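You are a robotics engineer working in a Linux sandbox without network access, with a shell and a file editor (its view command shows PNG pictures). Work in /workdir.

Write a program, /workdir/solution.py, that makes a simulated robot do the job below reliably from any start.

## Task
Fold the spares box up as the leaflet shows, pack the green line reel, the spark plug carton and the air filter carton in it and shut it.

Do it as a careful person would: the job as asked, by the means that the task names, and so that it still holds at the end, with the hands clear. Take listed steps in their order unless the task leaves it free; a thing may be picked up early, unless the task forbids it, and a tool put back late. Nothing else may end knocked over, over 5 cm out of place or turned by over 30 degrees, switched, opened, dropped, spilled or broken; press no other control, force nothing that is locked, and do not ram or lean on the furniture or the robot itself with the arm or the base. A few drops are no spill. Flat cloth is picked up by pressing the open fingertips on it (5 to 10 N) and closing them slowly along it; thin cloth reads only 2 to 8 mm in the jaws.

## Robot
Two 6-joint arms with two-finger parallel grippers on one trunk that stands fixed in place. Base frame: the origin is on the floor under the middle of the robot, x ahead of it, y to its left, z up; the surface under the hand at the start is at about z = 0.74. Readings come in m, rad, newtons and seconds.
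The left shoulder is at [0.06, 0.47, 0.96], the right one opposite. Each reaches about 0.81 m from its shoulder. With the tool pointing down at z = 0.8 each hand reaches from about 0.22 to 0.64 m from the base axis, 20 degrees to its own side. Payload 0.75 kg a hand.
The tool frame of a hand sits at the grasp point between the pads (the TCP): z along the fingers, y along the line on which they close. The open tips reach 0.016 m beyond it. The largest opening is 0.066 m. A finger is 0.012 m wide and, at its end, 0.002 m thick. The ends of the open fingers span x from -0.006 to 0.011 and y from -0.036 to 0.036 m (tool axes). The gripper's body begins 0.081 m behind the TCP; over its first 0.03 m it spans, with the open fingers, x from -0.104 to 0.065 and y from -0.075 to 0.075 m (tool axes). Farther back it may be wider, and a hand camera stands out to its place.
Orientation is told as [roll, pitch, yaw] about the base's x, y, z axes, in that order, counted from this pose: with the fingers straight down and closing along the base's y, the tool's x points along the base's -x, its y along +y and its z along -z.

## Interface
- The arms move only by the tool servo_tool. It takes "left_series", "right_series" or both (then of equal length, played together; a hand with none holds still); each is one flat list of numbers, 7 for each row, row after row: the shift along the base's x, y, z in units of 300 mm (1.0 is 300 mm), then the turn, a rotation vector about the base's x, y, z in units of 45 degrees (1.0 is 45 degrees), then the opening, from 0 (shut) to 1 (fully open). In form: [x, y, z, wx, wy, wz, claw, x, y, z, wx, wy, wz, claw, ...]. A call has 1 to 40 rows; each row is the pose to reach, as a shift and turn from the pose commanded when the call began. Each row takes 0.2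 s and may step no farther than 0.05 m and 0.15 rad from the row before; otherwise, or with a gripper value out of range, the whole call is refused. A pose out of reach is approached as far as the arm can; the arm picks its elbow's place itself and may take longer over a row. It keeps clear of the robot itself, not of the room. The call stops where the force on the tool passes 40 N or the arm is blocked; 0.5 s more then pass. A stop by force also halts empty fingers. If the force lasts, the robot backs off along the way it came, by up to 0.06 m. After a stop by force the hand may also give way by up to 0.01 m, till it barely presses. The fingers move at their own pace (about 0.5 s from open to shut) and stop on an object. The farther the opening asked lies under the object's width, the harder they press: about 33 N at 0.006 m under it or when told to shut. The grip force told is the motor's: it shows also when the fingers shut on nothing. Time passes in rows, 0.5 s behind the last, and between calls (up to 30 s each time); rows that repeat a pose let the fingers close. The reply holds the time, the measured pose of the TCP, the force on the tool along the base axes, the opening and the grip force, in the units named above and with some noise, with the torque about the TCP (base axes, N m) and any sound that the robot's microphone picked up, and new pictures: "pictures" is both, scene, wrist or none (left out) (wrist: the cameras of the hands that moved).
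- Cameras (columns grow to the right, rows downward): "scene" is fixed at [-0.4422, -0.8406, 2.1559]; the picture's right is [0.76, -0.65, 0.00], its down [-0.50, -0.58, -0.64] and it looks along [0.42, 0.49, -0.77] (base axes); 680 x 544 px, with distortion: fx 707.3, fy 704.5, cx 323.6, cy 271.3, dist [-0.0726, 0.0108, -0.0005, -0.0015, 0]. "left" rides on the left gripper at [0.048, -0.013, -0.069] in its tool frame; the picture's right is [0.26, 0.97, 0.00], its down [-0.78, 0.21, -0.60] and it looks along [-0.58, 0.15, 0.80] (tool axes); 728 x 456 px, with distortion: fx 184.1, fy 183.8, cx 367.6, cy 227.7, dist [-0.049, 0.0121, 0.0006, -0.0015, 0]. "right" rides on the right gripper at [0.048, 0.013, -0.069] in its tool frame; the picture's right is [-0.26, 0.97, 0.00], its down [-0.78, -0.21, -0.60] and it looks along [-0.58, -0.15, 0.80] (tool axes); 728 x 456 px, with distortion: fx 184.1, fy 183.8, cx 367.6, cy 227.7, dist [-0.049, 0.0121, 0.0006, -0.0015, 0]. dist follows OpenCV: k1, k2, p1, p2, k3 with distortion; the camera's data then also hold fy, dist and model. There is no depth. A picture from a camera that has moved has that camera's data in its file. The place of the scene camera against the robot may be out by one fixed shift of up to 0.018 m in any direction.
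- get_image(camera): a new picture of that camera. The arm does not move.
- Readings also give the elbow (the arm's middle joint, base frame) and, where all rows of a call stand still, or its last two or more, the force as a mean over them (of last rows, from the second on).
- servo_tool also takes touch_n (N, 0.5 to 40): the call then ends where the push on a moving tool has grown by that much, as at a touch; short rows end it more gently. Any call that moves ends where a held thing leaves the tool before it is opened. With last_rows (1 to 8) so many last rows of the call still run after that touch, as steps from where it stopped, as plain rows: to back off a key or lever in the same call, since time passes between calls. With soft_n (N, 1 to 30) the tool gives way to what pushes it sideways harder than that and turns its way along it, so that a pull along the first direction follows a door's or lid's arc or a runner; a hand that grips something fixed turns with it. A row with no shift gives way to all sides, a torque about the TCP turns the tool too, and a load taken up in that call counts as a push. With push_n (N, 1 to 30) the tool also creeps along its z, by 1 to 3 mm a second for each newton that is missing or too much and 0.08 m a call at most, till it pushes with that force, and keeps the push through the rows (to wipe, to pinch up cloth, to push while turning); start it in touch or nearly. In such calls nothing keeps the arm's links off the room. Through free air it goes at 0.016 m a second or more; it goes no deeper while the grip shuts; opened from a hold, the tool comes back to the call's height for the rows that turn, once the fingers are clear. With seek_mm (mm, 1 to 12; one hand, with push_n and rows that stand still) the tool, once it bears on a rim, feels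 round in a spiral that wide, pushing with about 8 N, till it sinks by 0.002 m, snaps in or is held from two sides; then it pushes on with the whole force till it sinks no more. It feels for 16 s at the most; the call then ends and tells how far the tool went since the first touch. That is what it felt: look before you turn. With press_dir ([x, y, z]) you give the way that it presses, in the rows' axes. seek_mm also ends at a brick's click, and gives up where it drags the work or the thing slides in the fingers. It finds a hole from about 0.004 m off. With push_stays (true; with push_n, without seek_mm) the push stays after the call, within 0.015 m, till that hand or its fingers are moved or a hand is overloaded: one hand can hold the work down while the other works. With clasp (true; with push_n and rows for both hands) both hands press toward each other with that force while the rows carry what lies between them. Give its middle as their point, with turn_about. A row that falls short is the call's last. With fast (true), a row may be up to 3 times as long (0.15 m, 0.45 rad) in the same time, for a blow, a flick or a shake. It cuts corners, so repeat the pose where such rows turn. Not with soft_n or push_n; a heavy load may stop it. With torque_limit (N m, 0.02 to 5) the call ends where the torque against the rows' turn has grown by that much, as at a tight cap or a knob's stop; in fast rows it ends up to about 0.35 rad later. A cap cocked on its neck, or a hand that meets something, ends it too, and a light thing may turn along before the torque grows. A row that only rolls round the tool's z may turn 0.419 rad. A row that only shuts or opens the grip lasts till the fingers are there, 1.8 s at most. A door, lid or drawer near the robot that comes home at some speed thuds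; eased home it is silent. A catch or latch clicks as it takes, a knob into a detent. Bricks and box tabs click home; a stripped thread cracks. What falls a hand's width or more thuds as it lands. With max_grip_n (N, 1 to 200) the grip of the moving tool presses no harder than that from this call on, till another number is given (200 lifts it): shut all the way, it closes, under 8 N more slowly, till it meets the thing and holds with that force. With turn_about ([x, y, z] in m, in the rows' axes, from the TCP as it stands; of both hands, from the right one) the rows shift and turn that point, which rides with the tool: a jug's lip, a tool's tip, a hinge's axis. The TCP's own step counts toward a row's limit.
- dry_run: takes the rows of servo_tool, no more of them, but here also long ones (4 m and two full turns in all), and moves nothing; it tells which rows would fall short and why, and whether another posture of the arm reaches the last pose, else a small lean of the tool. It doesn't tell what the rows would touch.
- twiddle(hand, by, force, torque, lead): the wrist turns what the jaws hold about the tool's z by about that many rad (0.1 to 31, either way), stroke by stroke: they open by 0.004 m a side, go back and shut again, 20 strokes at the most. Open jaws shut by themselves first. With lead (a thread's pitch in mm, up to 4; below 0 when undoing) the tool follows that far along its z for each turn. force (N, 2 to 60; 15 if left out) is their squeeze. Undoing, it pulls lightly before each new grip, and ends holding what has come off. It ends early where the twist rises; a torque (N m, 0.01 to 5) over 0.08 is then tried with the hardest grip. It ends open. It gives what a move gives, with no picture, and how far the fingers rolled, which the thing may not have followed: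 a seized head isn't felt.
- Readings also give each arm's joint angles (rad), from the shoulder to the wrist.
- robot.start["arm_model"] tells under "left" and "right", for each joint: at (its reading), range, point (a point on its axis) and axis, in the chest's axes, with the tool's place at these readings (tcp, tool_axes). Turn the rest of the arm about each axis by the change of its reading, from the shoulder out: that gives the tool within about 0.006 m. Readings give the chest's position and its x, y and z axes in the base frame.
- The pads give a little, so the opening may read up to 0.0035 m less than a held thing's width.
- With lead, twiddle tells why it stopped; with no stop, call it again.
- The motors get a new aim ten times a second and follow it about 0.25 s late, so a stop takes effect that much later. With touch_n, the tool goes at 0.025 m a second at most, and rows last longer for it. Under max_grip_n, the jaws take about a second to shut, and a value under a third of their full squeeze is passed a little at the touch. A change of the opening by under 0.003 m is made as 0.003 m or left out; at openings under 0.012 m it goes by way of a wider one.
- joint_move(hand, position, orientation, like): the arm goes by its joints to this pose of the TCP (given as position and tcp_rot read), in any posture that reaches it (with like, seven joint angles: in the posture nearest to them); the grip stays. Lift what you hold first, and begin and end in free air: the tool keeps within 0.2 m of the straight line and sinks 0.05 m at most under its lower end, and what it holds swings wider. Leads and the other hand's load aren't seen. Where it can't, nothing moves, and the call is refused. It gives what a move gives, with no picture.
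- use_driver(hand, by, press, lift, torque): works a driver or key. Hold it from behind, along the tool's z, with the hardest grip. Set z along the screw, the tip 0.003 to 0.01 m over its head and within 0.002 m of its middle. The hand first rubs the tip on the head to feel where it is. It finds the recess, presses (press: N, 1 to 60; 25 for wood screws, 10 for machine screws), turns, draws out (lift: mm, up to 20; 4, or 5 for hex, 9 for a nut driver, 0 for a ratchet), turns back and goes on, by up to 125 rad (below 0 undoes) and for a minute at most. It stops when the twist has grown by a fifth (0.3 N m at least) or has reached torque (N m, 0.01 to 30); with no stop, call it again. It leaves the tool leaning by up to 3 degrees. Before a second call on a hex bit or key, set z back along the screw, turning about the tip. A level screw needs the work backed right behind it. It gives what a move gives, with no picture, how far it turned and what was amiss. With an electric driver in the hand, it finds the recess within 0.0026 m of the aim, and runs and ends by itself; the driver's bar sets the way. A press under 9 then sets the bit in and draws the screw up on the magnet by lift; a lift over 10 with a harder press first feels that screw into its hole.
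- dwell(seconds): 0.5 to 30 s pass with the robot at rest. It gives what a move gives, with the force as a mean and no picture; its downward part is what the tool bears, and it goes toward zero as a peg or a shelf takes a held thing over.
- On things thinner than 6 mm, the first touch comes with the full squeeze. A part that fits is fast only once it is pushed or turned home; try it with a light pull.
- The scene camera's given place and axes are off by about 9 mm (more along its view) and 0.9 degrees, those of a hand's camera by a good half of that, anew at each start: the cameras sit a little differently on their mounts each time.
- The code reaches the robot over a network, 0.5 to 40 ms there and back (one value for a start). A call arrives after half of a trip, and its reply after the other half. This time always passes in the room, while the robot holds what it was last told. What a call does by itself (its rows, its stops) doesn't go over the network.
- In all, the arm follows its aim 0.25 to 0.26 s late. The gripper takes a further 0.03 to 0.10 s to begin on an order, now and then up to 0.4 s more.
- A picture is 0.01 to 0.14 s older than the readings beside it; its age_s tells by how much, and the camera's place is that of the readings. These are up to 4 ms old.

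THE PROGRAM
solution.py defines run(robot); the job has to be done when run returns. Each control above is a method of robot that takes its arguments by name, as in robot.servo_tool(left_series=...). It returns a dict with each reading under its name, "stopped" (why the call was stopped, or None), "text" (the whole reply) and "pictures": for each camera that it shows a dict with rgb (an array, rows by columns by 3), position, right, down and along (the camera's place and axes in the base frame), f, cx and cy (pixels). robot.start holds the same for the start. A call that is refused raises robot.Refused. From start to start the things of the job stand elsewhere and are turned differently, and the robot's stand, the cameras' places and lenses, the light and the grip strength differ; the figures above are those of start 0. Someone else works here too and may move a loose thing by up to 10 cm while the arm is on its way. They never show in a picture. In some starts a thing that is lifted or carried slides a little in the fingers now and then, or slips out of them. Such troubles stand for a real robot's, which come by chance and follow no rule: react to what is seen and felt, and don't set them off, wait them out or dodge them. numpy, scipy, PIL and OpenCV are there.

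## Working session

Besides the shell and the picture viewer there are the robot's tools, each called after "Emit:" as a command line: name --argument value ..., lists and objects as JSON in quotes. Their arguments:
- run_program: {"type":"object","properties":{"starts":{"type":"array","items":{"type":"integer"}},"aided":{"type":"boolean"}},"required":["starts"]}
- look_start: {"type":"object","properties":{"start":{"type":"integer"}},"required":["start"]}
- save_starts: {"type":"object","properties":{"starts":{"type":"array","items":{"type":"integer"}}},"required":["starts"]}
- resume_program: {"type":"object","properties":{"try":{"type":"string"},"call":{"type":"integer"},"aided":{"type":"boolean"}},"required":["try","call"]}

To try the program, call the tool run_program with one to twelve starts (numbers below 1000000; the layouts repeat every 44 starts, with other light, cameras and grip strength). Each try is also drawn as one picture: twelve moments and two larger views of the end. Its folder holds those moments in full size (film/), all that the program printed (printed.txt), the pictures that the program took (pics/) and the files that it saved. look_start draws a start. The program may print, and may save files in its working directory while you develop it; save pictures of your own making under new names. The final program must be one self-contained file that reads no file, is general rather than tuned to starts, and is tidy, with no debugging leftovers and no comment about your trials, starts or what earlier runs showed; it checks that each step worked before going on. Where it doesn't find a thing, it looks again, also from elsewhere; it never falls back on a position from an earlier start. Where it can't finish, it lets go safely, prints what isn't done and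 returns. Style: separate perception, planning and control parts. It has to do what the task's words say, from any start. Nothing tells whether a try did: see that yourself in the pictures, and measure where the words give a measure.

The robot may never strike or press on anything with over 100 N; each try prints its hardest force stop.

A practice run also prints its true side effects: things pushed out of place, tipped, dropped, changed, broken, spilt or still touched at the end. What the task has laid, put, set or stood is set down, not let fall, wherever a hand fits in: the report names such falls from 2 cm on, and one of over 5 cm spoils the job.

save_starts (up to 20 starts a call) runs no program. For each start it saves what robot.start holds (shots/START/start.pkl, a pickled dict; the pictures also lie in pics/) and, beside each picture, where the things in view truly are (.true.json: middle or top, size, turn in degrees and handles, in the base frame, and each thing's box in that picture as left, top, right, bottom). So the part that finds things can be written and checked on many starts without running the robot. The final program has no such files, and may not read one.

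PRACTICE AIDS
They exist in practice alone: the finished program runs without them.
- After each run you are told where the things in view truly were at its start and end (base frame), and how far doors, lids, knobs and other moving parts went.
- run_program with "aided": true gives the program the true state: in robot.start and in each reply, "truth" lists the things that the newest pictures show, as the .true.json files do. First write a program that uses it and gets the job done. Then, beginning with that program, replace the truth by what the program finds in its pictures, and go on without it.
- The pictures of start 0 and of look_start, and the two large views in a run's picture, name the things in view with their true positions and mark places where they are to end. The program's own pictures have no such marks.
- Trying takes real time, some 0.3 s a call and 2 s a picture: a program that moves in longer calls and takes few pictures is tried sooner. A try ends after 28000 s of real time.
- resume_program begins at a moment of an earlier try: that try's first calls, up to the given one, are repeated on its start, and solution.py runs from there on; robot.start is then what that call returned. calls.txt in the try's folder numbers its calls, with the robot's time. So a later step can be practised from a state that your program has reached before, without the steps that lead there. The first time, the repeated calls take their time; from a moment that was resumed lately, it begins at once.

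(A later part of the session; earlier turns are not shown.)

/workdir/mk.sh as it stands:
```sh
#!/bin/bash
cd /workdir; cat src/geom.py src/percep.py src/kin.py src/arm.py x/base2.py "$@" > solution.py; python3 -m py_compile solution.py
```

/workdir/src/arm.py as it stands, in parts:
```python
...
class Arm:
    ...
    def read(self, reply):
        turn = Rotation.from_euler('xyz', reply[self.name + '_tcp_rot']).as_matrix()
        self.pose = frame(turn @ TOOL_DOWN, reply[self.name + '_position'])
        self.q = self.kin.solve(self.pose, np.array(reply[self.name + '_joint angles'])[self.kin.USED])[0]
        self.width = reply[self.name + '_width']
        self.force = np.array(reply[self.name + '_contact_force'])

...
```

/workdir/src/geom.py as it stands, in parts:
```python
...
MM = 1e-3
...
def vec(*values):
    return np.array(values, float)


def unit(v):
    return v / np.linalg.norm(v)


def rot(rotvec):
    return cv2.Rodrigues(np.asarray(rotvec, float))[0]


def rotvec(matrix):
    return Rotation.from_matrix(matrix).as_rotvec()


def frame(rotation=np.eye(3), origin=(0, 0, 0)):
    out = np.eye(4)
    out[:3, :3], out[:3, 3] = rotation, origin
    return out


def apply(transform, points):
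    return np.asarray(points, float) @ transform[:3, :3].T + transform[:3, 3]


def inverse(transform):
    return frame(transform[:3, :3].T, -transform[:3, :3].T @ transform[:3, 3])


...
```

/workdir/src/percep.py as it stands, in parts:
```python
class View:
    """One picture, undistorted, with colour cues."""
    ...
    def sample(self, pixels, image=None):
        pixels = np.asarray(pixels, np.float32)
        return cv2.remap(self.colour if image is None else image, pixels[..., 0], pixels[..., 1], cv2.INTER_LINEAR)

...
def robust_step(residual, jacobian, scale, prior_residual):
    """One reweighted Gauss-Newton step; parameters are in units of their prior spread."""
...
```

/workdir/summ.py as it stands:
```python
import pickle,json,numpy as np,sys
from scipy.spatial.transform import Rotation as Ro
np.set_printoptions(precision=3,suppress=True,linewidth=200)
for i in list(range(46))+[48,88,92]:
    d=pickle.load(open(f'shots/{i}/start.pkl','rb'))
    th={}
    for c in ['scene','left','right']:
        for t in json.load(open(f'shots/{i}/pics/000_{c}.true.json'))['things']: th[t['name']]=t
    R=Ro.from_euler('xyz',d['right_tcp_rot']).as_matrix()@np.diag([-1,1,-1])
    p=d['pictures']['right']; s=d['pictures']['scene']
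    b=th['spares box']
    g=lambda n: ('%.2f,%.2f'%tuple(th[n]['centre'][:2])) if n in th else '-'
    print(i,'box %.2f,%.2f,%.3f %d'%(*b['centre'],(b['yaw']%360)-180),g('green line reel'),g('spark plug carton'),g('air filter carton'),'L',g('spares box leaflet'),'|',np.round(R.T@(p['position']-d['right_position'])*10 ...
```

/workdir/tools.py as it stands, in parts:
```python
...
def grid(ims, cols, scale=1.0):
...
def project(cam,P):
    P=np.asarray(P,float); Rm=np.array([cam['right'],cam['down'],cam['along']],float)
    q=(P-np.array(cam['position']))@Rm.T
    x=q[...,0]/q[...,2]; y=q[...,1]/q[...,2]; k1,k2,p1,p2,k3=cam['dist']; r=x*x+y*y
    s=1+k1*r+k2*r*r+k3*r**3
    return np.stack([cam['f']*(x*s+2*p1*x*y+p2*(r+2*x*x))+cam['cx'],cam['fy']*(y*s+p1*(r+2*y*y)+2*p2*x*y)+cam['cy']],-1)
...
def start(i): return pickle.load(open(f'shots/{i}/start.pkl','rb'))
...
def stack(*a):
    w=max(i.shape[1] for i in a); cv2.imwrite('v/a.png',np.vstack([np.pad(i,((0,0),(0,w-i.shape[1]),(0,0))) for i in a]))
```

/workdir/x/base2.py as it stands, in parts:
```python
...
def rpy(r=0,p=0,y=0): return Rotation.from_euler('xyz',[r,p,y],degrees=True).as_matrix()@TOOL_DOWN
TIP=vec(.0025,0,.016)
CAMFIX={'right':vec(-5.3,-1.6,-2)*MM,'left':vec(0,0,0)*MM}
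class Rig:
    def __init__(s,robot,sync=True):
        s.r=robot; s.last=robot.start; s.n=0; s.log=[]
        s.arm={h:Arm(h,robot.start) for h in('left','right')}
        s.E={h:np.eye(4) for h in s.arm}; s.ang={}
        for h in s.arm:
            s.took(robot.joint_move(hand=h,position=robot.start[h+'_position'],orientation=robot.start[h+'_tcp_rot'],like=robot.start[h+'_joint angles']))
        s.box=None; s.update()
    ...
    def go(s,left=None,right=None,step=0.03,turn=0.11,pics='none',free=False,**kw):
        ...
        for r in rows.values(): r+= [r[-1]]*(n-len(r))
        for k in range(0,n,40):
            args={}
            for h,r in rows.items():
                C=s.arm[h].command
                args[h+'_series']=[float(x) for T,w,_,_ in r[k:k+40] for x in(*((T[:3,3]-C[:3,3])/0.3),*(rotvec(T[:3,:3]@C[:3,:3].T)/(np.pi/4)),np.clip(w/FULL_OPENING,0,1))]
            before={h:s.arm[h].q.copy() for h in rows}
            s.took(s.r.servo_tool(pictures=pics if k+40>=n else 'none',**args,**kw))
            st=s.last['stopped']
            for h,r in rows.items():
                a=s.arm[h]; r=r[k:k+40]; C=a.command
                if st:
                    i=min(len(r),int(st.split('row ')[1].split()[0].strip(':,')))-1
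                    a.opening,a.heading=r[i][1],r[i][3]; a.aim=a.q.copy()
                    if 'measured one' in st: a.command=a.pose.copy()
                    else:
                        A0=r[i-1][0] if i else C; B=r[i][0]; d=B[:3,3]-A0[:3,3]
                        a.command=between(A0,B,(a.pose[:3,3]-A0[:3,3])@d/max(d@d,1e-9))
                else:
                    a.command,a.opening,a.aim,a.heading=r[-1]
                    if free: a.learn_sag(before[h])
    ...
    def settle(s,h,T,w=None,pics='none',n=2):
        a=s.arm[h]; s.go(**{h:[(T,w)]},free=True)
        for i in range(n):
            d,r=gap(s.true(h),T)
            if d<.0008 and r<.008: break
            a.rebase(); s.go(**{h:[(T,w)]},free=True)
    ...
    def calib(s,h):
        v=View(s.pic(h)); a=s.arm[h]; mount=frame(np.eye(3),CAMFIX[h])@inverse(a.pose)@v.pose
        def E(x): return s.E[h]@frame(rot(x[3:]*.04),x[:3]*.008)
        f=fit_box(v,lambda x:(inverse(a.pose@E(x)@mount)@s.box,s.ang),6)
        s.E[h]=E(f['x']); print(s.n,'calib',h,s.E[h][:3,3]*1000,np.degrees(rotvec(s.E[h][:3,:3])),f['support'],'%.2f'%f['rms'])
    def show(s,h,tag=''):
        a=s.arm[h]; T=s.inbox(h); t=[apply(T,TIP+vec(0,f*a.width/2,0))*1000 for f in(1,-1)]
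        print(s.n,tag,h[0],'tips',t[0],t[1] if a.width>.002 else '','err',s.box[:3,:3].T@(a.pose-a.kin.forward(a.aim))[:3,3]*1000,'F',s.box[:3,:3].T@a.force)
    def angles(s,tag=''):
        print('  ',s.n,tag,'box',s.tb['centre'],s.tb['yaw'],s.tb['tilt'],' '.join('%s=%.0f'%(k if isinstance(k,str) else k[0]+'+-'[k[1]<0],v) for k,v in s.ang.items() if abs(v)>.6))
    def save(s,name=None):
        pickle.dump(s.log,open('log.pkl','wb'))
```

```bash
cd /workdir
python3 summ.py | cut -c1-150 | head -48
cat > x/e6.py <<'E'
def run(robot):
    g=Rig(robot); h='right'
    g.go(left=[(frame(rpy(),(.3,.4,1.0)),None)],right=[(frame(rpy(),(.38,-.2,.85)),None)],free=True)
    a=g.arm[h]; C=a.command
    def ser(Ts): return [float(x) for T in Ts for x in(*((T[:3,3]-C[:3,3])/0.3),*(rotvec(T[:3,:3]@C[:3,:3].T)/(np.pi/4)),1)]
    Ts=[frame(rpy(0,0,90),(x,-.12,.757)) for x in (.34,.32,.30,.28,.26,.24,.22,.20)]
    r=robot.dry_run(right_series=ser(Ts)); print(r.keys()); print(r['text'])
    Ts=[frame(rpy(0,0,0),(x,-.12,.757)) for x in (.34,.32,.30,.28,.26,.24,.22,.20)]
    r=robot.dry_run(right_series=ser(Ts)); print(r['text'])
    print(robot.start['arm_model']['right'])
E
./mk.sh x/e6.py
```

```text
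0 box 0.33,-0.17,0.741 0 0.23,0.17 0.31,0.19 0.42,0.14 L 0.62,-0.18 | [ 48.  12. -69.] f184 (456, 728) sc [-0.4 -0.8  2.2] 707 Ly0.18 Ry-0.10 -0.47 0.
1 box 0.39,-0.22,0.741 -18 0.29,0.06 0.41,0.10 0.50,0.07 L 0.64,-0.23 | [ 48.  14. -70.] f184 (456, 728) sc [-0.  -0.1  1.7] 681 Ly0.13 Ry-0.20 -0.47 
2 box 0.46,-0.16,0.741 13 0.35,0.19 0.46,0.20 0.53,0.20 L - | [ 47.  13. -70.] f184 (456, 728) sc [0.1 0.9 1.6] 707 Ly0.12 Ry-0.09 -0.47 0.9601
3 box 0.39,-0.12,0.741 -14 0.26,0.18 0.36,0.14 0.45,0.20 L - | [ 47.  12. -68.] f184 (456, 728) sc [ 0.2 -0.7  1.5] 570 Ly0.15 Ry-0.11 -0.47 0.96
4 box 0.34,-0.10,0.741 13 0.26,0.16 0.34,0.19 0.42,0.15 L - | [ 49.  13. -70.] f184 (456, 728) sc [ 0.1 -1.   1.6] 707 Ly0.14 Ry-0.10 -0.47 0.9599
5 box 0.39,-0.16,0.741 -13 0.27,0.21 0.40,0.19 0.47,0.13 L - | [ 48.  13. -69.] f184 (456, 728) sc [-0.4 -0.8  1.6] 707 Ly0.12 Ry-0.18 -0.47 0.9602
6 box 0.39,-0.12,0.741 -20 0.28,0.15 0.36,0.17 0.49,0.15 L - | [ 48.  14. -69.] f184 (456, 728) sc [-0.4  0.5  1.6] 707 Ly0.14 Ry-0.15 -0.47 0.96
7 box 0.44,-0.12,0.741 -10 0.31,0.16 0.46,0.10 0.52,0.15 L - | [ 48.  12. -70.] f184 (456, 728) sc [0.  0.4 1.5] 618 Ly0.20 Ry-0.11 -0.47 0.96
8 box 0.42,-0.16,0.741 11 0.35,0.20 0.45,0.17 0.54,0.20 L - | [ 48.  12. -69.] f184 (456, 728) sc [ 0.3 -0.8  1.4] 584 Ly0.17 Ry-0.14 -0.47 0.9598
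9 box 0.37,-0.20,0.741 4 0.29,0.11 0.37,0.15 0.46,0.12 L - | [ 48.  12. -70.] f184 (456, 728) sc [-0.1  0.3  1.5] 707 Ly0.08 Ry-0.24 -0.47 0.96
10 box 0.33,-0.23,0.741 -8 0.24,0.12 0.33,0.11 0.40,0.08 L 0.60,-0.23 | [ 48.  13. -69.] f184 (456, 728) sc [-0.2  0.3  1.5] 625 Ly0.08 Ry-0.18 -0.47 
11 box 0.33,-0.07,0.741 -10 0.23,0.14 0.34,0.21 0.44,0.18 L - | [ 48.  12. -69.] f184 (456, 728) sc [-0.5 -0.7  1.6] 707 Ly0.18 Ry-0.08 -0.47 0.96
12 box 0.41,-0.18,0.741 7 0.31,0.11 0.40,0.14 0.46,0.08 L - | [ 47.  12. -69.] f184 (456, 728) sc [-0.2  0.7  1.6] 707 Ly0.19 Ry-0.20 -0.47 0.9599
13 box 0.38,-0.20,0.741 -13 0.28,0.15 0.37,0.10 0.46,0.10 L 0.64,-0.17 | [ 47.  12. -70.] f184 (456, 728) sc [-0.1  0.3  1.5] 658 Ly0.15 Ry-0.19 -0.47
14 box 0.48,-0.18,0.741 11 0.39,0.09 0.50,0.06 0.59,0.06 L - | [ 48.  13. -69.] f184 (456, 728) sc [0.  0.7 1.8] 575 Ly0.77 Ry-0.16 -0.47 0.9598
15 box 0.49,-0.14,0.741 -4 0.36,0.17 0.50,0.16 0.57,0.15 L - | [ 49.  13. -69.] f184 (456, 728) sc [ 0.4 -0.8  1.4] 557 Ly0.21 Ry-0.12 -0.47 0.96
16 box 0.37,-0.25,0.741 14 0.31,0.04 0.39,0.03 0.46,0.04 L - | [ 47.  14. -70.] f184 (456, 728) sc [ 0.3 -0.9  1.4] 596 Ly0.09 Ry-0.22 -0.47 0.96
17 box 0.49,-0.26,0.741 4 0.36,0.05 0.46,0.11 0.59,0.07 L - | [ 48.  13. -69.] f184 (456, 728) sc [ 0.3 -1.2  1.6] 707 Ly0.06 Ry-0.34 -0.47 0.96
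18 box 0.38,-0.14,0.741 10 0.29,0.16 0.36,0.17 0.48,0.14 L - | [ 49.  13. -70.] f184 (456, 728) sc [ 0.1 -1.   1.6] 707 Ly0.13 Ry-0.11 -0.47 0.9601
19 box 0.38,-0.13,0.741 12 0.26,0.17 0.41,0.17 0.47,0.20 L - | [ 47.  12. -69.] f184 (456, 728) sc [ 0.1 -0.8  1.4] 707 Ly0.22 Ry-0.11 -0.47 0.9599
20 box 0.39,-0.23,0.741 -22 0.30,0.05 0.36,0.06 0.44,0.07 L - | [ 47.  13. -69.] f184 (456, 728) sc [ 0.3 -0.8  1.5] 560 Ly0.04 Ry-0.23 -0.47 0.96
21 box 0.40,-0.12,0.741 6 0.28,0.14 0.39,0.14 0.48,0.14 L - | [ 49.  12. -70.] f184 (456, 728) sc [ 0.2 -0.7  1.4] 601 Ly0.15 Ry-0.08 -0.47 0.9601
22 box 0.35,-0.21,0.741 1 0.26,0.12 0.36,0.16 0.43,0.14 L 0.62,-0.20 | [ 49.  13. -69.] f184 (456, 728) sc [-0.3  0.8  2.1] 707 Ly0.14 Ry-0.20 -0.47 0
23 box 0.50,-0.16,0.741 -13 0.39,0.13 0.47,0.15 0.58,0.12 L - | [ 47.  13. -69.] f184 (456, 728) sc [ 0.4 -0.6  1.6] 532 Ly0.11 Ry-0.15 -0.47 0.9601
24 box 0.43,-0.12,0.741 -28 0.37,0.13 0.46,0.14 0.53,0.10 L - | [ 48.  12. -69.] f184 (456, 728) sc [ 0.4 -0.8  1.4] 599 Ly0.12 Ry-0.14 -0.47 0.9599
25 box 0.46,-0.14,0.741 3 0.32,0.10 0.41,0.12 0.53,0.11 L - | [ 48.  13. -70.] f184 (456, 728) sc [-0.4 -0.8  1.6] 707 Ly0.15 Ry-0.13 -0.47 0.96
26 box 0.39,-0.19,0.741 178 0.31,0.16 0.38,0.15 0.45,0.16 L - | [ 47.  14. -70.] f184 (456, 728) sc [ 0.1 -1.1  1.5] 707 Ly0.10 Ry-0.13 -0.47 0.9599
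27 box 0.40,-0.08,0.741 -14 0.31,0.16 0.36,0.16 0.48,0.16 L - | [ 48.  12. -69.] f184 (456, 728) sc [-0.6 -1.1  1.7] 707 Ly0.21 Ry-0.10 -0.47 0.9599
28 box 0.41,-0.16,0.741 -12 0.27,0.16 0.37,0.20 0.46,0.16 L - | [ 48.  13. -69.] f184 (456, 728) sc [-0.2  0.3  1.5] 707 Ly0.23 Ry-0.11 -0.47 0.9599
29 box 0.32,-0.15,0.741 11 0.26,0.12 0.33,0.11 0.44,0.08 L 0.61,-0.23 | [ 48.  12. -69.] f184 (456, 728) sc [-1.  -1.2  2.1] 707 Ly0.09 Ry-0.22 -0.47 
30 box 0.35,-0.16,0.741 9 0.22,0.15 0.34,0.19 0.44,0.19 L 0.60,-0.16 | [ 47.  12. -69.] f184 (456, 728) sc [-0.2  0.3  1.5] 707 Ly0.25 Ry-0.13 -0.47 0
31 box 0.45,-0.17,0.741 -4 0.34,0.14 0.46,0.12 0.54,0.11 L - | [ 47.  13. -70.] f184 (456, 728) sc [-0.   0.4  1.4] 680 Ly0.20 Ry-0.11 -0.47 0.9601
32 box 0.39,-0.20,0.741 -17 0.27,0.10 0.39,0.10 0.46,0.04 L - | [ 48.  12. -69.] f184 (456, 728) sc [-0.1  0.2  1.5] 700 Ly0.09 Ry-0.25 -0.47 0.9599
33 box 0.39,-0.28,0.741 -166 0.27,0.04 0.35,0.08 0.49,0.05 L - | [ 47.  13. -70.] f184 (456, 728) sc [ 0.1 -0.8  1.5] 691 Ly0.01 Ry-0.32 -0.47 0.96
34 box 0.35,-0.17,0.741 -7 0.24,0.09 0.33,0.12 0.43,0.13 L 0.60,-0.24 | [ 47.  13. -69.] f184 (456, 728) sc [-0.3  0.5  1.7] 707 Ly0.15 Ry-0.12 -0.47 
35 box 0.50,-0.17,0.741 7 0.36,0.16 0.51,0.17 0.57,0.14 L - | [ 47.  12. -69.] f184 (456, 728) sc [ 0.3 -0.7  1.6] 559 Ly0.14 Ry-0.13 -0.47 0.9601
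36 box 0.45,-0.13,0.741 -21 0.32,0.11 0.45,0.12 0.51,0.09 L - | [ 47.  12. -69.] f184 (456, 728) sc [ 0.  -0.7  1.3] 574 Ly0.14 Ry-0.13 -0.47 0.96
37 box 0.46,-0.14,0.741 1 0.34,0.12 0.46,0.10 0.53,0.15 L - | [ 47.  13. -70.] f184 (456, 728) sc [-0.1  0.4  1.3] 707 Ly0.14 Ry-0.14 -0.47 0.9598
38 box 0.44,-0.17,0.741 -10 0.34,0.12 0.42,0.12 0.50,0.14 L - | [ 48.  12. -69.] f184 (456, 728) sc [-0.  -0.8  1.8] 707 Ly0.12 Ry-0.18 -0.47 0.9602
39 box 0.38,-0.15,0.741 -17 0.26,0.14 0.40,0.09 0.48,0.14 L - | [ 48.  13. -69.] f184 (456, 728) sc [-0.3  0.7  2.1] 707 Ly0.22 Ry-0.11 -0.47 0.96
40 box 0.41,-0.24,0.741 10 0.33,0.08 0.45,0.08 0.52,0.04 L - | [ 47.  13. -69.] f184 (456, 728) sc [-0.3 -1.   1.6] 707 Ly0.09 Ry-0.29 -0.47 0.96
41 box 0.33,-0.12,0.741 -6 0.23,0.11 0.30,0.10 0.44,0.15 L 0.59,-0.16 | [ 48.  12. -69.] f184 (456, 728) sc [-0.1  0.5  1.3] 707 Ly0.21 Ry-0.14 -0.47 
42 box 0.39,-0.08,0.741 -18 0.31,0.14 0.39,0.15 0.46,0.19 L - | [ 48.  12. -69.] f184 (456, 728) sc [0.  0.4 1.5] 673 Ly0.22 Ry-0.12 -0.47 0.96
43 box 0.38,-0.15,0.741 5 0.31,0.20 0.39,0.14 0.48,0.14 L 0.65,-0.16 | [ 48.  12. -69.] f184 (456, 728) sc [-0.2  0.3  1.4] 683 Ly0.28 Ry-0.14 -0.47 0
44 box 0.33,-0.17,0.741 0 0.23,0.17 0.31,0.19 0.42,0.14 L 0.62,-0.18 | [ 48.  12. -70.] f184 (456, 728) sc [-0.   0.4  1.6] 588 Ly0.24 Ry-0.13 -0.47 0
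45 box 0.39,-0.22,0.741 -18 0.29,0.06 0.41,0.10 0.50,0.07 L - | [ 48.  12. -70.] f184 (456, 728) sc [-0.2 -0.9  1.6] 707 Ly0.12 Ry-0.16 -0.47 0.96
48 box 0.34,-0.10,0.741 13 0.26,0.16 0.34,0.19 0.42,0.15 L - | [ 49.  13. -69.] f184 (456, 728) sc [-0.3  0.4  1.3] 707 Ly0.18 Ry-0.13 -0.47 0.9599
88 box 0.33,-0.17,0.741 0 0.23,0.17 0.31,0.19 0.42,0.14 L 0.62,-0.18 | [ 49.  13. -70.] f184 (456, 728) sc [-0.3 -0.7  1.8] 707 Ly0.15 Ry-0.10 -0.47 0
```

Emit:
run_program --starts '[4]' --aided true

```text
start 4: the program ran to its end; ended at 4 s after 5 calls; force stops 0; side effects: none; picture: runs/012_start4/film.png
truly, at the start (base frame, m): spares box middle [0.344, -0.099, 0.741], turned -167.0 degrees; green line reel middle [0.259, 0.156, 0.749], turned -105.0 degrees; spares box inside top [0.344, -0.101, 0.743], turned -167.0 degrees; spark plug carton middle [0.339, 0.193, 0.749], turned -78.0 degrees; air filter carton middle [0.423, 0.146, 0.748], turned -80.0 degrees; spares box inner wall middle [0.312, 0.043, 0.741], turned to 0.0 degrees (shut 90.0, open 0.0); spares box wall top middle [0.318, 0.018, 0.741], turned to -0.0 degrees (shut 90.0, open 0.0); spares box front wall middle [0.324, -0.007, 0.741], turned to -0.0 degrees (shut 90.0, open 0.0); spares box left front ear middle [0.425, 0.018, 0.741], turned to -0.0 degrees (shut 90.0, open 0.0); spares box right front ear middle [0.221, -0.028, 0.741], turned to -0.0 degrees (shut 90.0, open 0.0); spares box right side middle [0.242, -0.122, 0.741], turned to 0.0 degrees (shut 90.0, open 0.0); spares box right back ear middle [0.263, -0.213, 0.741], turned to 0.0 degrees (shut 90.0, open 0.0); spares box left side middle [0.446, -0.077, 0.741], turned to 0.0 degrees (shut 90.0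, open 0.0); spares box back wall middle [0.364, -0.191, 0.741], turned to -0.0 degrees (shut 90.0, open 0.0); spares box right lid wing middle [0.293, -0.301, 0.741], turned to 0.0 degrees (shut 90.0, open 0.0); spares box left back ear middle [0.466, -0.168, 0.741], turned to 0.0 degrees (shut 90.0, open 0.0)
truly, at the end (base frame, m): spares box middle [0.344, -0.099, 0.741], turned -167.0 degrees; green line reel middle [0.259, 0.156, 0.749], turned -105.0 degrees; spares box inside top [0.344, -0.101, 0.743], turned -167.0 degrees; spark plug carton middle [0.339, 0.193, 0.749], turned -78.0 degrees; air filter carton middle [0.423, 0.146, 0.748], turned -80.0 degrees; spares box back wall middle [0.364, -0.191, 0.741], turned to -0.0 degrees (shut 90.0, open 0.0); spares box lid middle [0.384, -0.278, 0.741], turned to -0.0 degrees (shut 90.0, open 0.0); spares box left back ear middle [0.466, -0.168, 0.741], turned to 0.0 degrees (shut 90.0, open 0.0); spares box left lid wing middle [0.476, -0.261, 0.741], turned to 0.0 degrees (shut 90.0, open 0.0); spares box right back ear middle [0.263, -0.213, 0.741], turned to 0.0 degrees (shut 90.0, open 0.0); spares box right lid wing middle [0.293, -0.301, 0.741], turned to 0.0 degrees (shut 90.0, open 0.0); spares box left side middle [0.446, -0.077, 0.741], turned to 0.0 degrees (shut 90.0, open 0.0); spares box lid flap middle [0.402, -0.361, 0.741], turned to 0.0 degrees (shut 90.0, open 0.0); spares box right side middle [0.242, -0.122, 0.741], turned to 0.0 degrees (shut 90.0, open 0.0); spares box leaflet middle [0.602, -0.172, 0.873], turned -81.0 degrees; spares box front wall middle [0.324, -0.007, 0.741], turned to -0.0 degrees (shut 90.0, open 0.0)
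truly, parts that move: spares box inner wall turns from 90 (shut) to 0 (open) degrees: 0 at the start, 0 to 0 on the way, 0 at the end; spares box wall top turns from 90 (shut) to 0 (open) degrees: -0 at the start, -0 to -0 on the way, -0 at the end; spares box front wall turns from 90 (shut) to 0 (open) degrees: -0 at the start, -0 to -0 on the way, -0 at the end; spares box left front ear turns from 90 (shut) to 0 (open) degrees: -0 at the start, -0 to -0 on the way, -0 at the end; spares box right front ear turns from 90 (shut) to 0 (open) degrees: -0 at the start, -0 to -0 on the way, -0 at the end; spares box right side turns from 90 (shut) to 0 (open) degrees: 0 at the start, 0 to 0 on the way, 0 at the end; spares box right back ear turns from 90 (shut) to 0 (open) degrees: 0 at the start, 0 to 0 on the way, 0 at the end; spares box left side turns from 90 (shut) to 0 (open) degrees: 0 at the start, 0 to 0 on the way, 0 at the end
dict_keys(['stopped', 'text', 'right hand would fall short', 'truth', 'pictures'])
right hand would fall short: row 6, 7, 8 (row 6: the arm would meet the robot's body; short by 0.013 m and 0.0 rad; no clear posture reaches the last pose from here)
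right hand would fall short: row 7, 8 (row 7: the arm would meet the robot's body; short by 0.02 m and 0.0 rad; no clear posture reaches the last pose from here; it does with the tool turned by [0.0, 0.262, 0.0] rad about the base axes)
{'at': [1.05191, 0.25499, 0.0, 1.19503, 0.0014, 1.71444, 1.0458], 'range': [[-3.05433, 3.05433], [-1.81514, 1.22173], [0.0, 0.0], [0.03491, 3.10669], [-3.05433, 3.05433], [-1.8326, 2.19911], [-3.05433, 3.05433]], 'point': [[0.06, -0.47, -0.048], [0.06, -0.47, 0.0], [0.06, -0.47, 0.0], [0.1261, -0.3543, 0.2753], [0.2246, -0.1819, 0.2994], [0.2738, -0.0957, 0.3114], [0.2725, -0.0977, 0.2067]], 'axis': [[0.0, 0.0, 1.0], [-0.8683, 0.496, 0.0], [0.0, 0.0, 0.0], [-0.8683, 0.496, 0.0], [0.4924, 0.862, 0.1205], [-0.8684, 0.4958, 0.0013], [-0.0124, -0.0191, -0.9997]], 'slides': [False, False, False, False, False, False, False], 'tcp': [0.2714, -0.0995, 0.1117], 'tool_axes': [[-0.9999, -0.0052, 0.0117], [-0.0055, 0.9998, -0.0191], [-0.0116, -0.0191, -0.9997]]}
```

```bash
cd /workdir
python3 -c "
from tools import *
ims=[]
for i in (4,8,12,15,21,30):
    im=start(i)['pictures']['right']['rgb'][::-1,::-1,::-1]
    ims.append(cv2.resize(np.ascontiguousarray(im[170:456,160:560]),None,fx=1.5,fy=1.5,interpolation=cv2.INTER_CUBIC))
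cv2.imwrite('v/a.png',grid(ims,3))
"
```

```text
(no output)
```

View /workdir/v/a.png

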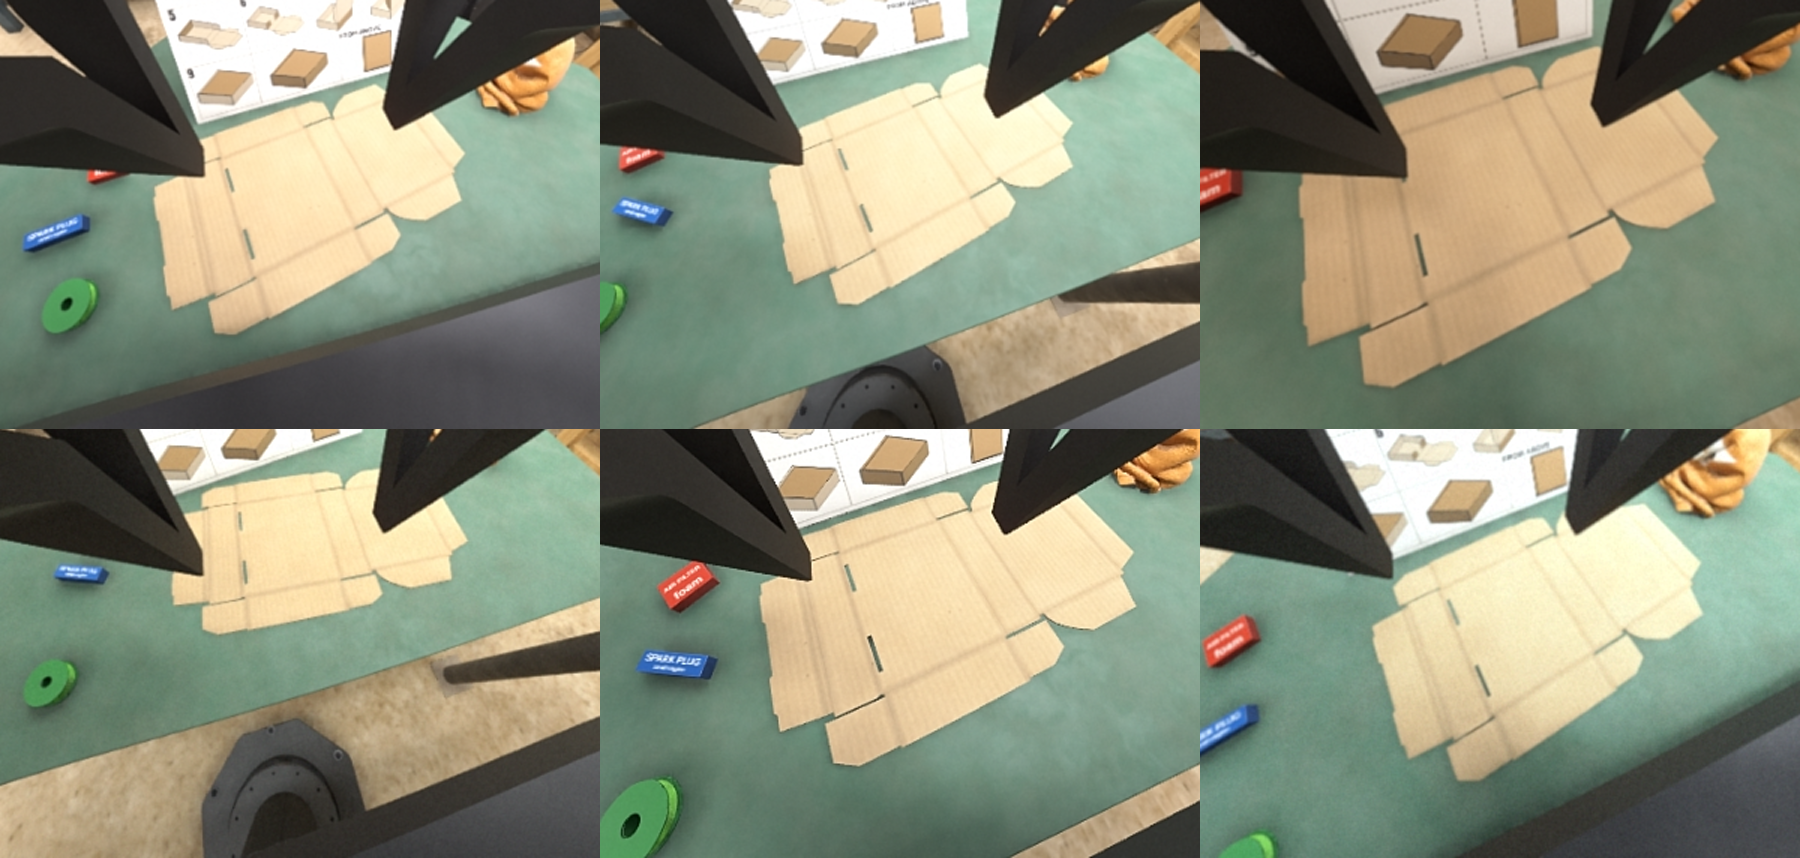

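```bash
cd /workdir; cat > t6.py <<'E'
from tools import *
exec(open('src/geom.py').read()); exec(open('src/percep.py').read())
ims=[]
for i,h in ((8,'right'),(21,'right'),(8,'left'),(21,'left')):
    v=View(start(i)['pictures'][h])
    im=(255*(v.rgb[...,::-1]/255.)**.5).astype(np.uint8)
    c=cv2.resize(np.ascontiguousarray(im[100:250,240:490]),None,fx=3.6,fy=3.6,interpolation=cv2.INTER_CUBIC)
    ims.append(c)
cv2.imwrite('v/a.png',grid(ims,2))
E
python3 t6.py
```

```text
(no output)
```

View /workdir/v/a.png

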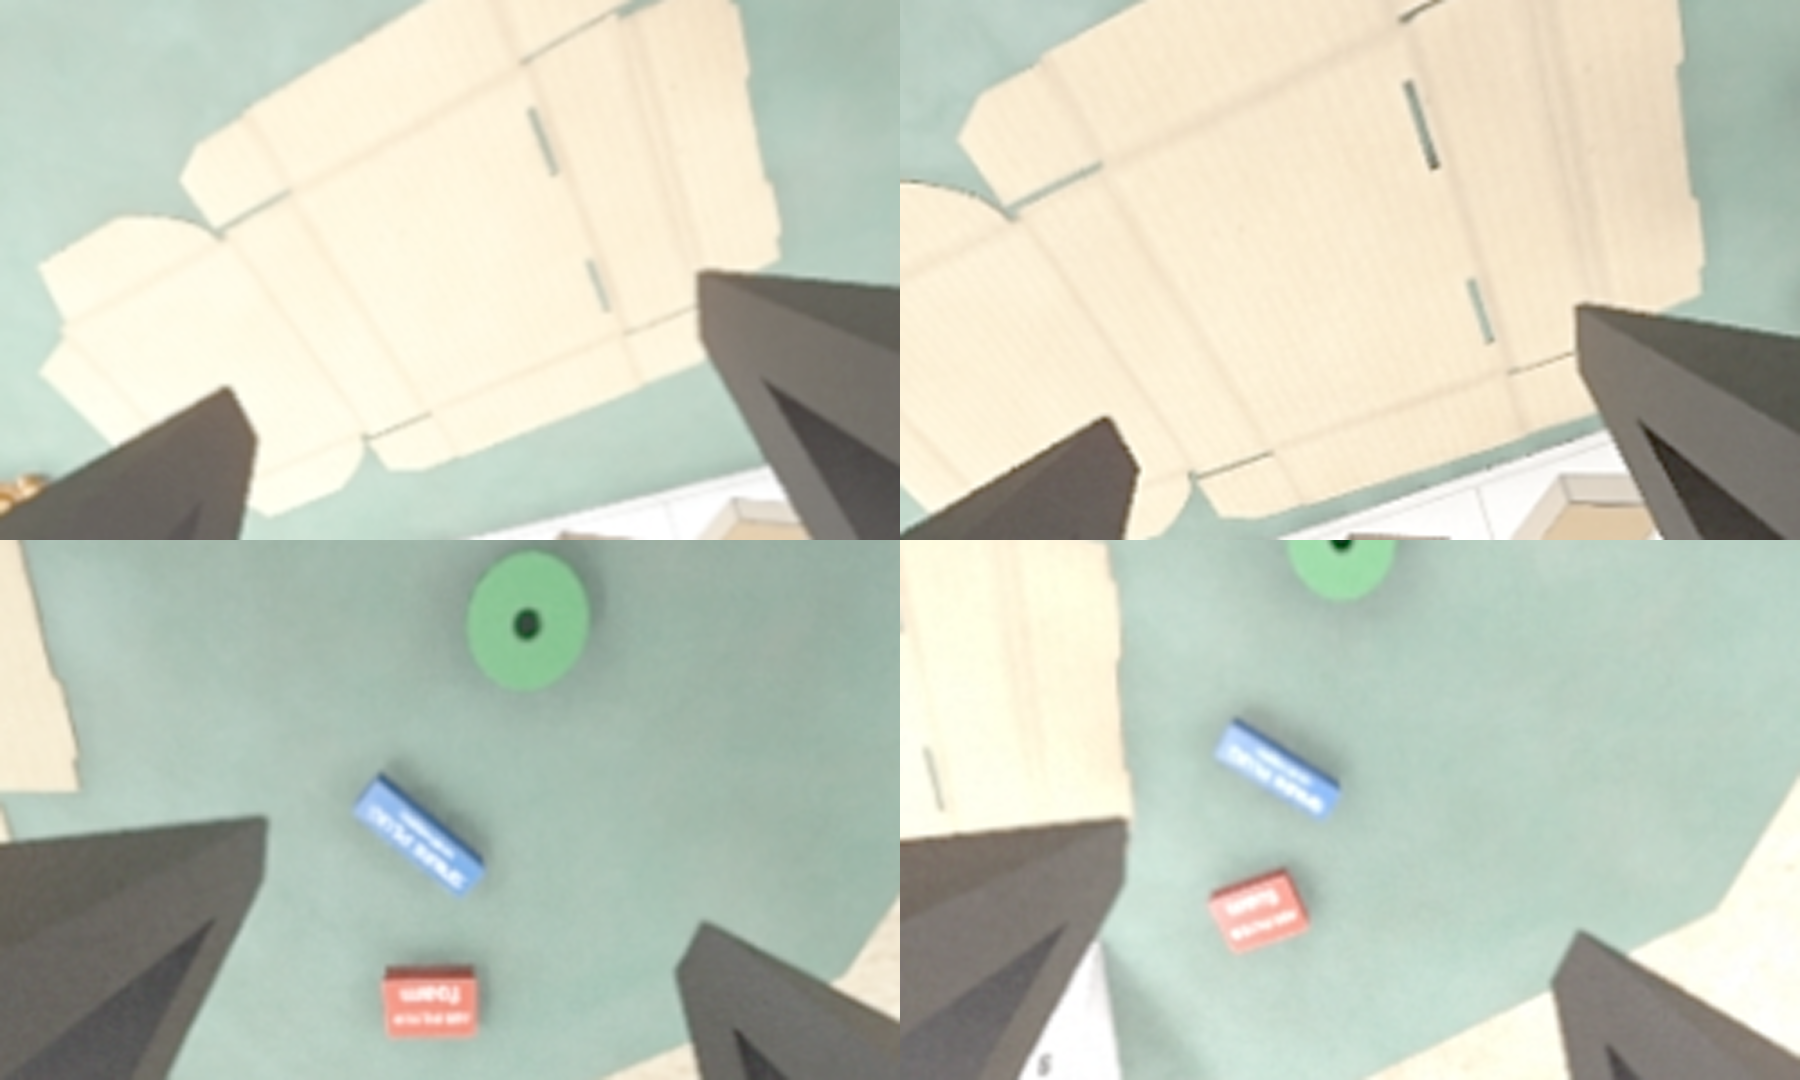

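```bash
cd /workdir; cat > t7.py <<'E'
from tools import *
from scipy.optimize import least_squares
exec(open('src/geom.py').read()); exec(open('src/percep.py').read())
np.set_printoptions(precision=2,suppress=True,linewidth=200)
TOOL_DOWN=np.diag([-1.,1,-1])
def tool(s,h): return frame(Rotation.from_euler('xyz',s[h+'_tcp_rot']).as_matrix()@TOOL_DOWN,s[h+'_position'])
# polylines: x, outward y', z ; for right camera: finger +y (near camera), finger -y
G0=np.array([[[16,3,-10],[7,0,16],[-2,0,16],[-8,3,-10]],[[14,8,-10],[7,1,16],[-2,0,16],[-8,3,-10]]],float)
def pts(G,w,h):
    P=[];D=[]
    for f,g in zip((1,-1),G):
        m=f*(1 if h=='right' else -1)
        g=(g+[0,w*500,0])*[1,m,1]*MM
        for k,(a,b,ts) in enumerate(((g[0],g[1],np.linspace(0,.9,10)),(g[1],g[2],np.linspace(.2,.8,6)),(g[2],g[3],np.linspace(.1,1,10)))):
            for t in ts: P.append(a+(b-a)*t); D.append(unit(b-a)*m)
    return np.array(P),np.array(D)
def proj(v,M,x,P): return v.project(apply(inverse(M@frame(rot(x[3:]*.01))+np.pad((x[:3]*.004)[:,None],((0,1),(3,0)))),P))
def edges(v,px,n,reach):
    st=np.arange(-reach-3,reach+3.1,.5); c=v.sample(px[:,None]+n[:,None]*st[:,None]).max(-1)
    i,o=c[:,:-12],c[:,12:]; mid=(i+o)/2; b,a=c[:,6:-6]-mid,c[:,7:-5]-mid
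    good=(i<75)&(o>i*1.5+20)&(b<=0)&(a>0); off=st[6:-6]+.5*b/np.minimum(b-a,-1e-3)
    k=np.argmin(np.where(good,abs(off),1e3),1); r=np.arange(len(k)); return off[r,k],good[r,k]
data=[]
for i in range(46):
    s=start(i)
    for h in('right','left'):
        v=View(s['pictures'][h]); data.append((i,h,v,inverse(tool(s,h))@v.pose,s[h+'_width']))
G=G0.copy()
for it in range(4):
    obs=[]
    for i,h,v,M,w in data:
        x=np.zeros(6); P,D=pts(G,.066,h)
        for reach in(24,16,10,6,3,2):
            px=proj(v,M,x,P); t=proj(v,M,x,P+D*1e-4)-px; n=t[:,::-1]*(-1,1)/np.linalg.norm(t,axis=1,keepdims=True)*(1 if it>=0 else -1)
            cen=np.repeat([px[:26].mean(0),px[26:].mean(0)],26,0); n*=np.sign(np.sum((px-cen)*n,1,keepdims=True))
            off,ok=edges(v,px,n,reach)
            J=np.stack([np.sum((proj(v,M,x+d,P)-px)*n,1) for d in np.eye(6)*1e-3],1)/1e-3
            st,_=robust_step(off[ok],J[ok],max(1,reach/3) if it else max(2,reach/2),x); x=x+st
        obs.append((x,px+n*off[:,None],n,ok,off-J@st))
    X=np.array([o[0] for o in obs]); rms=np.array([np.sqrt(np.mean(o[4][o[3]]**2)) for o in obs]); sup=np.array([(abs(o[4][o[3]])<.7).sum() for o in obs])
    print(it,'rms',np.median(rms),'sup',np.sort(sup)[:8],'mean R',X[::2].mean(0)*[4,4,4,.57,.57,.57],'L',X[1::2].mean(0)*[4,4,4,.57,.57,.57],'sd',X.std(0)*[4,4,4,.57,.57,.57])
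    use=[k for k in range(len(obs)) if sup[k]>=np.median(sup)*.8]
    mir=np.array([[1,1,1,1,1,1] if d[1]=='right' else [1,-1,1,-1,1,-1] for d in data]); mean=(X*mir)[use].mean(0)
    def res(g):
        g=g.reshape(2,4,3); out=[]
        PP={h:pts(g,.066,h)[0] for h in('left','right')}
        for k in use:
            i,h,v,M,w=data[k]; x,q,n,ok,_=obs[k]; out.append(np.sum((proj(v,M,x-mean*mir[k],PP[h])-q)*n,1)[ok])
        c=[(g[0,1,0]-g[1,1,0])*10,(g[0,2,0]-g[1,2,0])*10,*(g[:,1:3,2].ravel()-g[0,1,2])*30,*(g[:,[0,3],2].ravel()+10)*30,g[0,1,1]*10,g[0,2,1]*10,g[1,2,1]*10]
        return np.r_[np.concatenate(out),c,(g-G0).ravel()*.5]
    G=least_squares(res,G.ravel(),loss='soft_l1',f_scale=1,max_nfev=8).x.reshape(2,4,3); print(G.reshape(2,-1))
print('start4',X[8,:3]*4,X[9,:3]*4, 'norms',np.percentile(np.linalg.norm(X[:,:3],axis=1)*4,[5,50,95]))
E
time python3 t7.py
```

```text
0 rms 0.8833977584699771 sup [15 16 16 18 19 21 21 21] mean R [-0.39 -0.28 -1.01 -0.06 -0.01  0.11] L [-0.97  0.11 -2.47 -0.1   0.01 -0.18] sd [3.47 2.56 3.65 0.15 0.1  0.3 ]
[[ 16.73   3.79 -10.11   8.42  -0.16  16.32  -2.15  -0.42  15.94  -8.     3.02 -10.  ]
 [ 14.52   8.16 -10.23   7.96  -0.04  17.08  -2.08  -0.21  16.33  -8.95   1.62 -10.  ]]
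1 rms 0.6121706277049161 sup [24 28 30 30 31 31 31 32] mean R [-0.23 -0.28  1.03 -0.02  0.08 -0.03] L [-0.79  0.23 -0.31 -0.09 -0.09 -0.06] sd [3.62 2.61 4.93 0.27 0.15 0.35]
[[ 16.86   4.79 -10.48   9.32   0.01  15.31  -1.76  -0.03  16.06  -8.07   2.29 -10.  ]
 [ 14.77   7.84  -9.87   9.07  -0.98  15.39  -1.55  -0.45  15.38  -9.04   1.09 -10.  ]]
2 rms 0.40037537954573643 sup [33 34 35 35 36 37 37 39] mean R [ 0.17  0.1   0.77 -0.03 -0.02 -0.13] L [-0.32 -0.36 -0.77 -0.11  0.07  0.02] sd [3.59 2.71 4.82 0.26 0.13 0.41]
[[ 16.59   5.02  -9.88   9.34  -0.13  15.59  -1.02  -0.22  15.73  -7.99   1.5  -10.  ]
 [ 14.98   7.91 -10.     8.98  -0.33  15.78  -1.08  -0.36  15.41  -8.86   1.26 -10.  ]]
3 rms 0.18188661803908468 sup [31 33 35 36 36 36 37 39] mean R [ 0.24 -0.2   0.73  0.01 -0.   -0.12] L [-0.21 -0.03 -0.88 -0.06  0.03 -0.  ] sd [3.61 2.74 4.78 0.24 0.15 0.41]
[[ 16.48   5.82  -9.99   9.41   0.    15.69  -1.08  -0.04  15.75  -7.8    1.54 -10.  ]
 [ 15.02   7.93 -10.     9.23  -0.62  15.52  -1.13  -0.34  15.66  -8.82   1.17 -10.  ]]
start4 [-3.64 -1.02 -1.2 ] [-1.86  4.29 -1.51] norms [ 2.24  5.47 11.31]
real	0m6.187s
user	0m7.722s
sys	0m0.726s
```

```bash
cd /workdir; sed -i 's/for it in range(4)/for it in range(10)/' t7.py; python3 t7.py | tail -7
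```

```text
8 rms 0.1575316801631822 sup [34 35 36 36 37 38 40 41] mean R [ 0.33 -0.16  0.95  0.01  0.03 -0.18] L [-0.13 -0.15 -0.88 -0.03  0.01 -0.01] sd [3.67 2.68 4.8  0.22 0.15 0.43]
[[ 15.48   8.49 -10.     9.52  -0.    15.37  -0.87  -0.08  15.37  -7.15   1.34 -10.  ]
 [ 14.92   8.27 -10.     9.27  -0.67  15.36  -0.89  -0.57  15.37  -8.21   0.74 -10.  ]]
9 rms 0.15529335546379092 sup [34 35 36 37 37 37 38 41] mean R [ 0.32 -0.16  0.87  0.01  0.03 -0.17] L [-0.14 -0.15 -0.96 -0.03  0.01 -0.03] sd [3.69 2.68 4.8  0.21 0.15 0.43]
[[ 15.4    8.71 -10.     9.51   0.    15.39  -0.89  -0.08  15.39  -7.23   1.37 -10.  ]
 [ 14.91   8.34 -10.     9.26  -0.65  15.39  -0.91  -0.54  15.4   -8.21   0.74 -10.  ]]
start4 [-3.68 -0.81 -1.33] [-1.94  4.13 -1.67] norms [ 2.29  5.63 11.13]
```

```bash
cd /workdir; cat >> src/percep.py <<'E'


# The fingers' outlines as the hand's camera sees them, in mm (tool x, outward from the pad, tool z):
# first the finger on the camera's side, then the other one.
FINGER_OUTLINES = np.array([[(15.4, 8.7, -10), (9.5, 0, 15.4), (-0.9, -0.1, 15.4), (-7.2, 1.4, -10)],
                            [(14.9, 8.3, -10), (9.3, -0.6, 15.4), (-0.9, -0.5, 15.4), (-8.2, 0.7, -10)]])


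def finger_samples(camera_side, width):
    """Points along both outlines (tool frame), their directions, and which finger they are on."""
    points, along = [], []
    for side, outline in zip((camera_side, -camera_side), FINGER_OUTLINES):
        corners = (outline * MM + (0, width / 2, 0)) * (1, side, 1)
        for a, b, shares in zip(corners, corners[1:], (np.linspace(0, .9, 10), np.linspace(.2, .8, 6),
                                                       np.linspace(.1, 1, 10))):
            points += [a + (b - a) * share for share in shares]
            along += [unit(b - a)] * len(shares)
    return np.array(points), np.array(along), np.repeat([0, 1], len(points) // 2)


def find_finger_edges(view, pixels, normal, reach):
    steps = np.arange(-reach - 3, reach + 3.1, 0.5)
    light = view.sample(pixels[:, None] + normal[:, None] * steps[:, None]).max(-1)
    inner, outer = light[:, :-12], light[:, 12:]
    before, after = light[:, 6:-6] - (inner + outer) / 2, light[:, 7:-5] - (inner + outer) / 2
    good = (inner < 75) & (outer > 1.5 * inner + 20) & (before <= 0) & (after > 0)
    offset = steps[6:-6] + 0.5 * before / np.minimum(before - after, -1e-3)
    best = np.argmin(np.where(good, np.abs(offset), 1e3), 1)
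    rows = np.arange(len(best))
    return offset[rows, best], good[rows, best]


def fit_mount(view, mount, width):
    """Corrects the camera's place on the tool by where the open fingers show; also gives the share that fits."""
    points, along, finger = finger_samples(np.sign(mount[1, 3]), width)

    def moved(x):
        return frame(mount[:3, :3] @ rot(x[3:] * 0.01), mount[:3, 3] + x[:3] * 4 * MM)

    def seen(x, points):
        return view.project(apply(inverse(moved(x)), points))

    x = np.zeros(6)
    for reach in (24, 16, 10, 6, 3, 2, 2):
        pixels = seen(x, points)
        tangent = seen(x, points + along * 1e-4) - pixels
        normal = tangent[:, ::-1] * (1, -1) / np.linalg.norm(tangent, axis=1, keepdims=True)
        middle = np.array([pixels[finger == k].mean(0) for k in (0, 1)])[finger]
        normal *= np.sign(np.sum((pixels - middle) * normal, 1, keepdims=True))
        offset, found = find_finger_edges(view, pixels, normal, reach)
        jacobian = np.stack([np.sum((seen(x + d, points) - pixels) * normal, 1) for d in np.eye(6) * 1e-3], 1) / 1e-3
        step, _ = robust_step(offset[found], jacobian[found], max(0.7, reach / 3), x)
        x = x + step
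    return moved(x), np.mean(found & (np.abs(offset - jacobian @ step) < 0.7))
E
python3 - <<'E'
import re
s=open('/workdir/x/base2.py').read()
s=s.replace("TIP=vec(.0025,0,.016)","TIP=vec(.0042,0,.016)")
s=s.replace("CAMFIX={'right':vec(-5.3,-1.6,-2)*MM,'left':vec(0,0,0)*MM}\n","")
s=s.replace("s.E={h:np.eye(4) for h in s.arm}; s.ang={}","""s.E={h:np.eye(4) for h in s.arm}; s.ang={}; s.mount={}
        for h,a in s.arm.items():
            v=View(robot.start['pictures'][h]); s.mount[h],q=fit_mount(v,inverse(a.pose)@v.pose,.066)
            if q<.8: print('mount',h,q)""")
s=s.replace("mount=frame(np.eye(3),CAMFIX[h])@inverse(a.pose)@v.pose","mount=s.mount[h]")
s=s.replace("            st=s.last['stopped']\n","            st=s.last['stopped']\n            for l in s.last['text'].split('\\n'):\n                if 'out of reach' in l: print('   REACH',s.n,l[l.find(':')+1:][:110])\n")
open('/workdir/x/base2.py','w').write(s)
E
cat > x/e4.py <<'E'
def run(robot):
    g=Rig(robot); h='right'
    g.go(left=[(frame(rpy(),(.3,.3,1.0)),None)],right=[g.P((-100,0,70),rpy(0,0,90),64)],free=True)
    g.calib(h)
    R=lambda t: rot([0,np.radians(t),0])@rpy(0,0,90)
    g.settle(h,*g.P((-133,0,12),R(-6),64,1)); g.calib(h); g.settle(h,*g.P((-133,0,12),R(-6),64,1)); g.show(h)
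    g.go(right=[g.P((-133,0,-6),R(-6),64,1)],step=.004,pics='wrist'); g.show(h,'down')
    g.go(right=[g.P((-124,0,-6),R(-6),64,1)],step=.004,pics='wrist'); g.show(h,'push'); g.angles()
    b=g.box
    for t,w in ((-4,64),(-2,61),(0,58),(3,55),(8,52),(14,47),(20,40),(20,30),(20,20),(20,10),(20,0)):
        g.box=b
        g.go(right=[g.P((-63-min(64-w,9),0,-5),R(t),w,-1)]*2,pics='wrist'); g.show(h,'tilt%d'%t); g.angles()
    g.go(right=[g.P((-72,0,-4.5),R(20),62,-1)]*2,pics='both'); g.angles()
    g.go(right=[g.P((-72,0,70),R(20),62,-1)],pics='both'); g.angles()
    g.save()
E
./mk.sh x/e4.py
```

```text
(no output)
```

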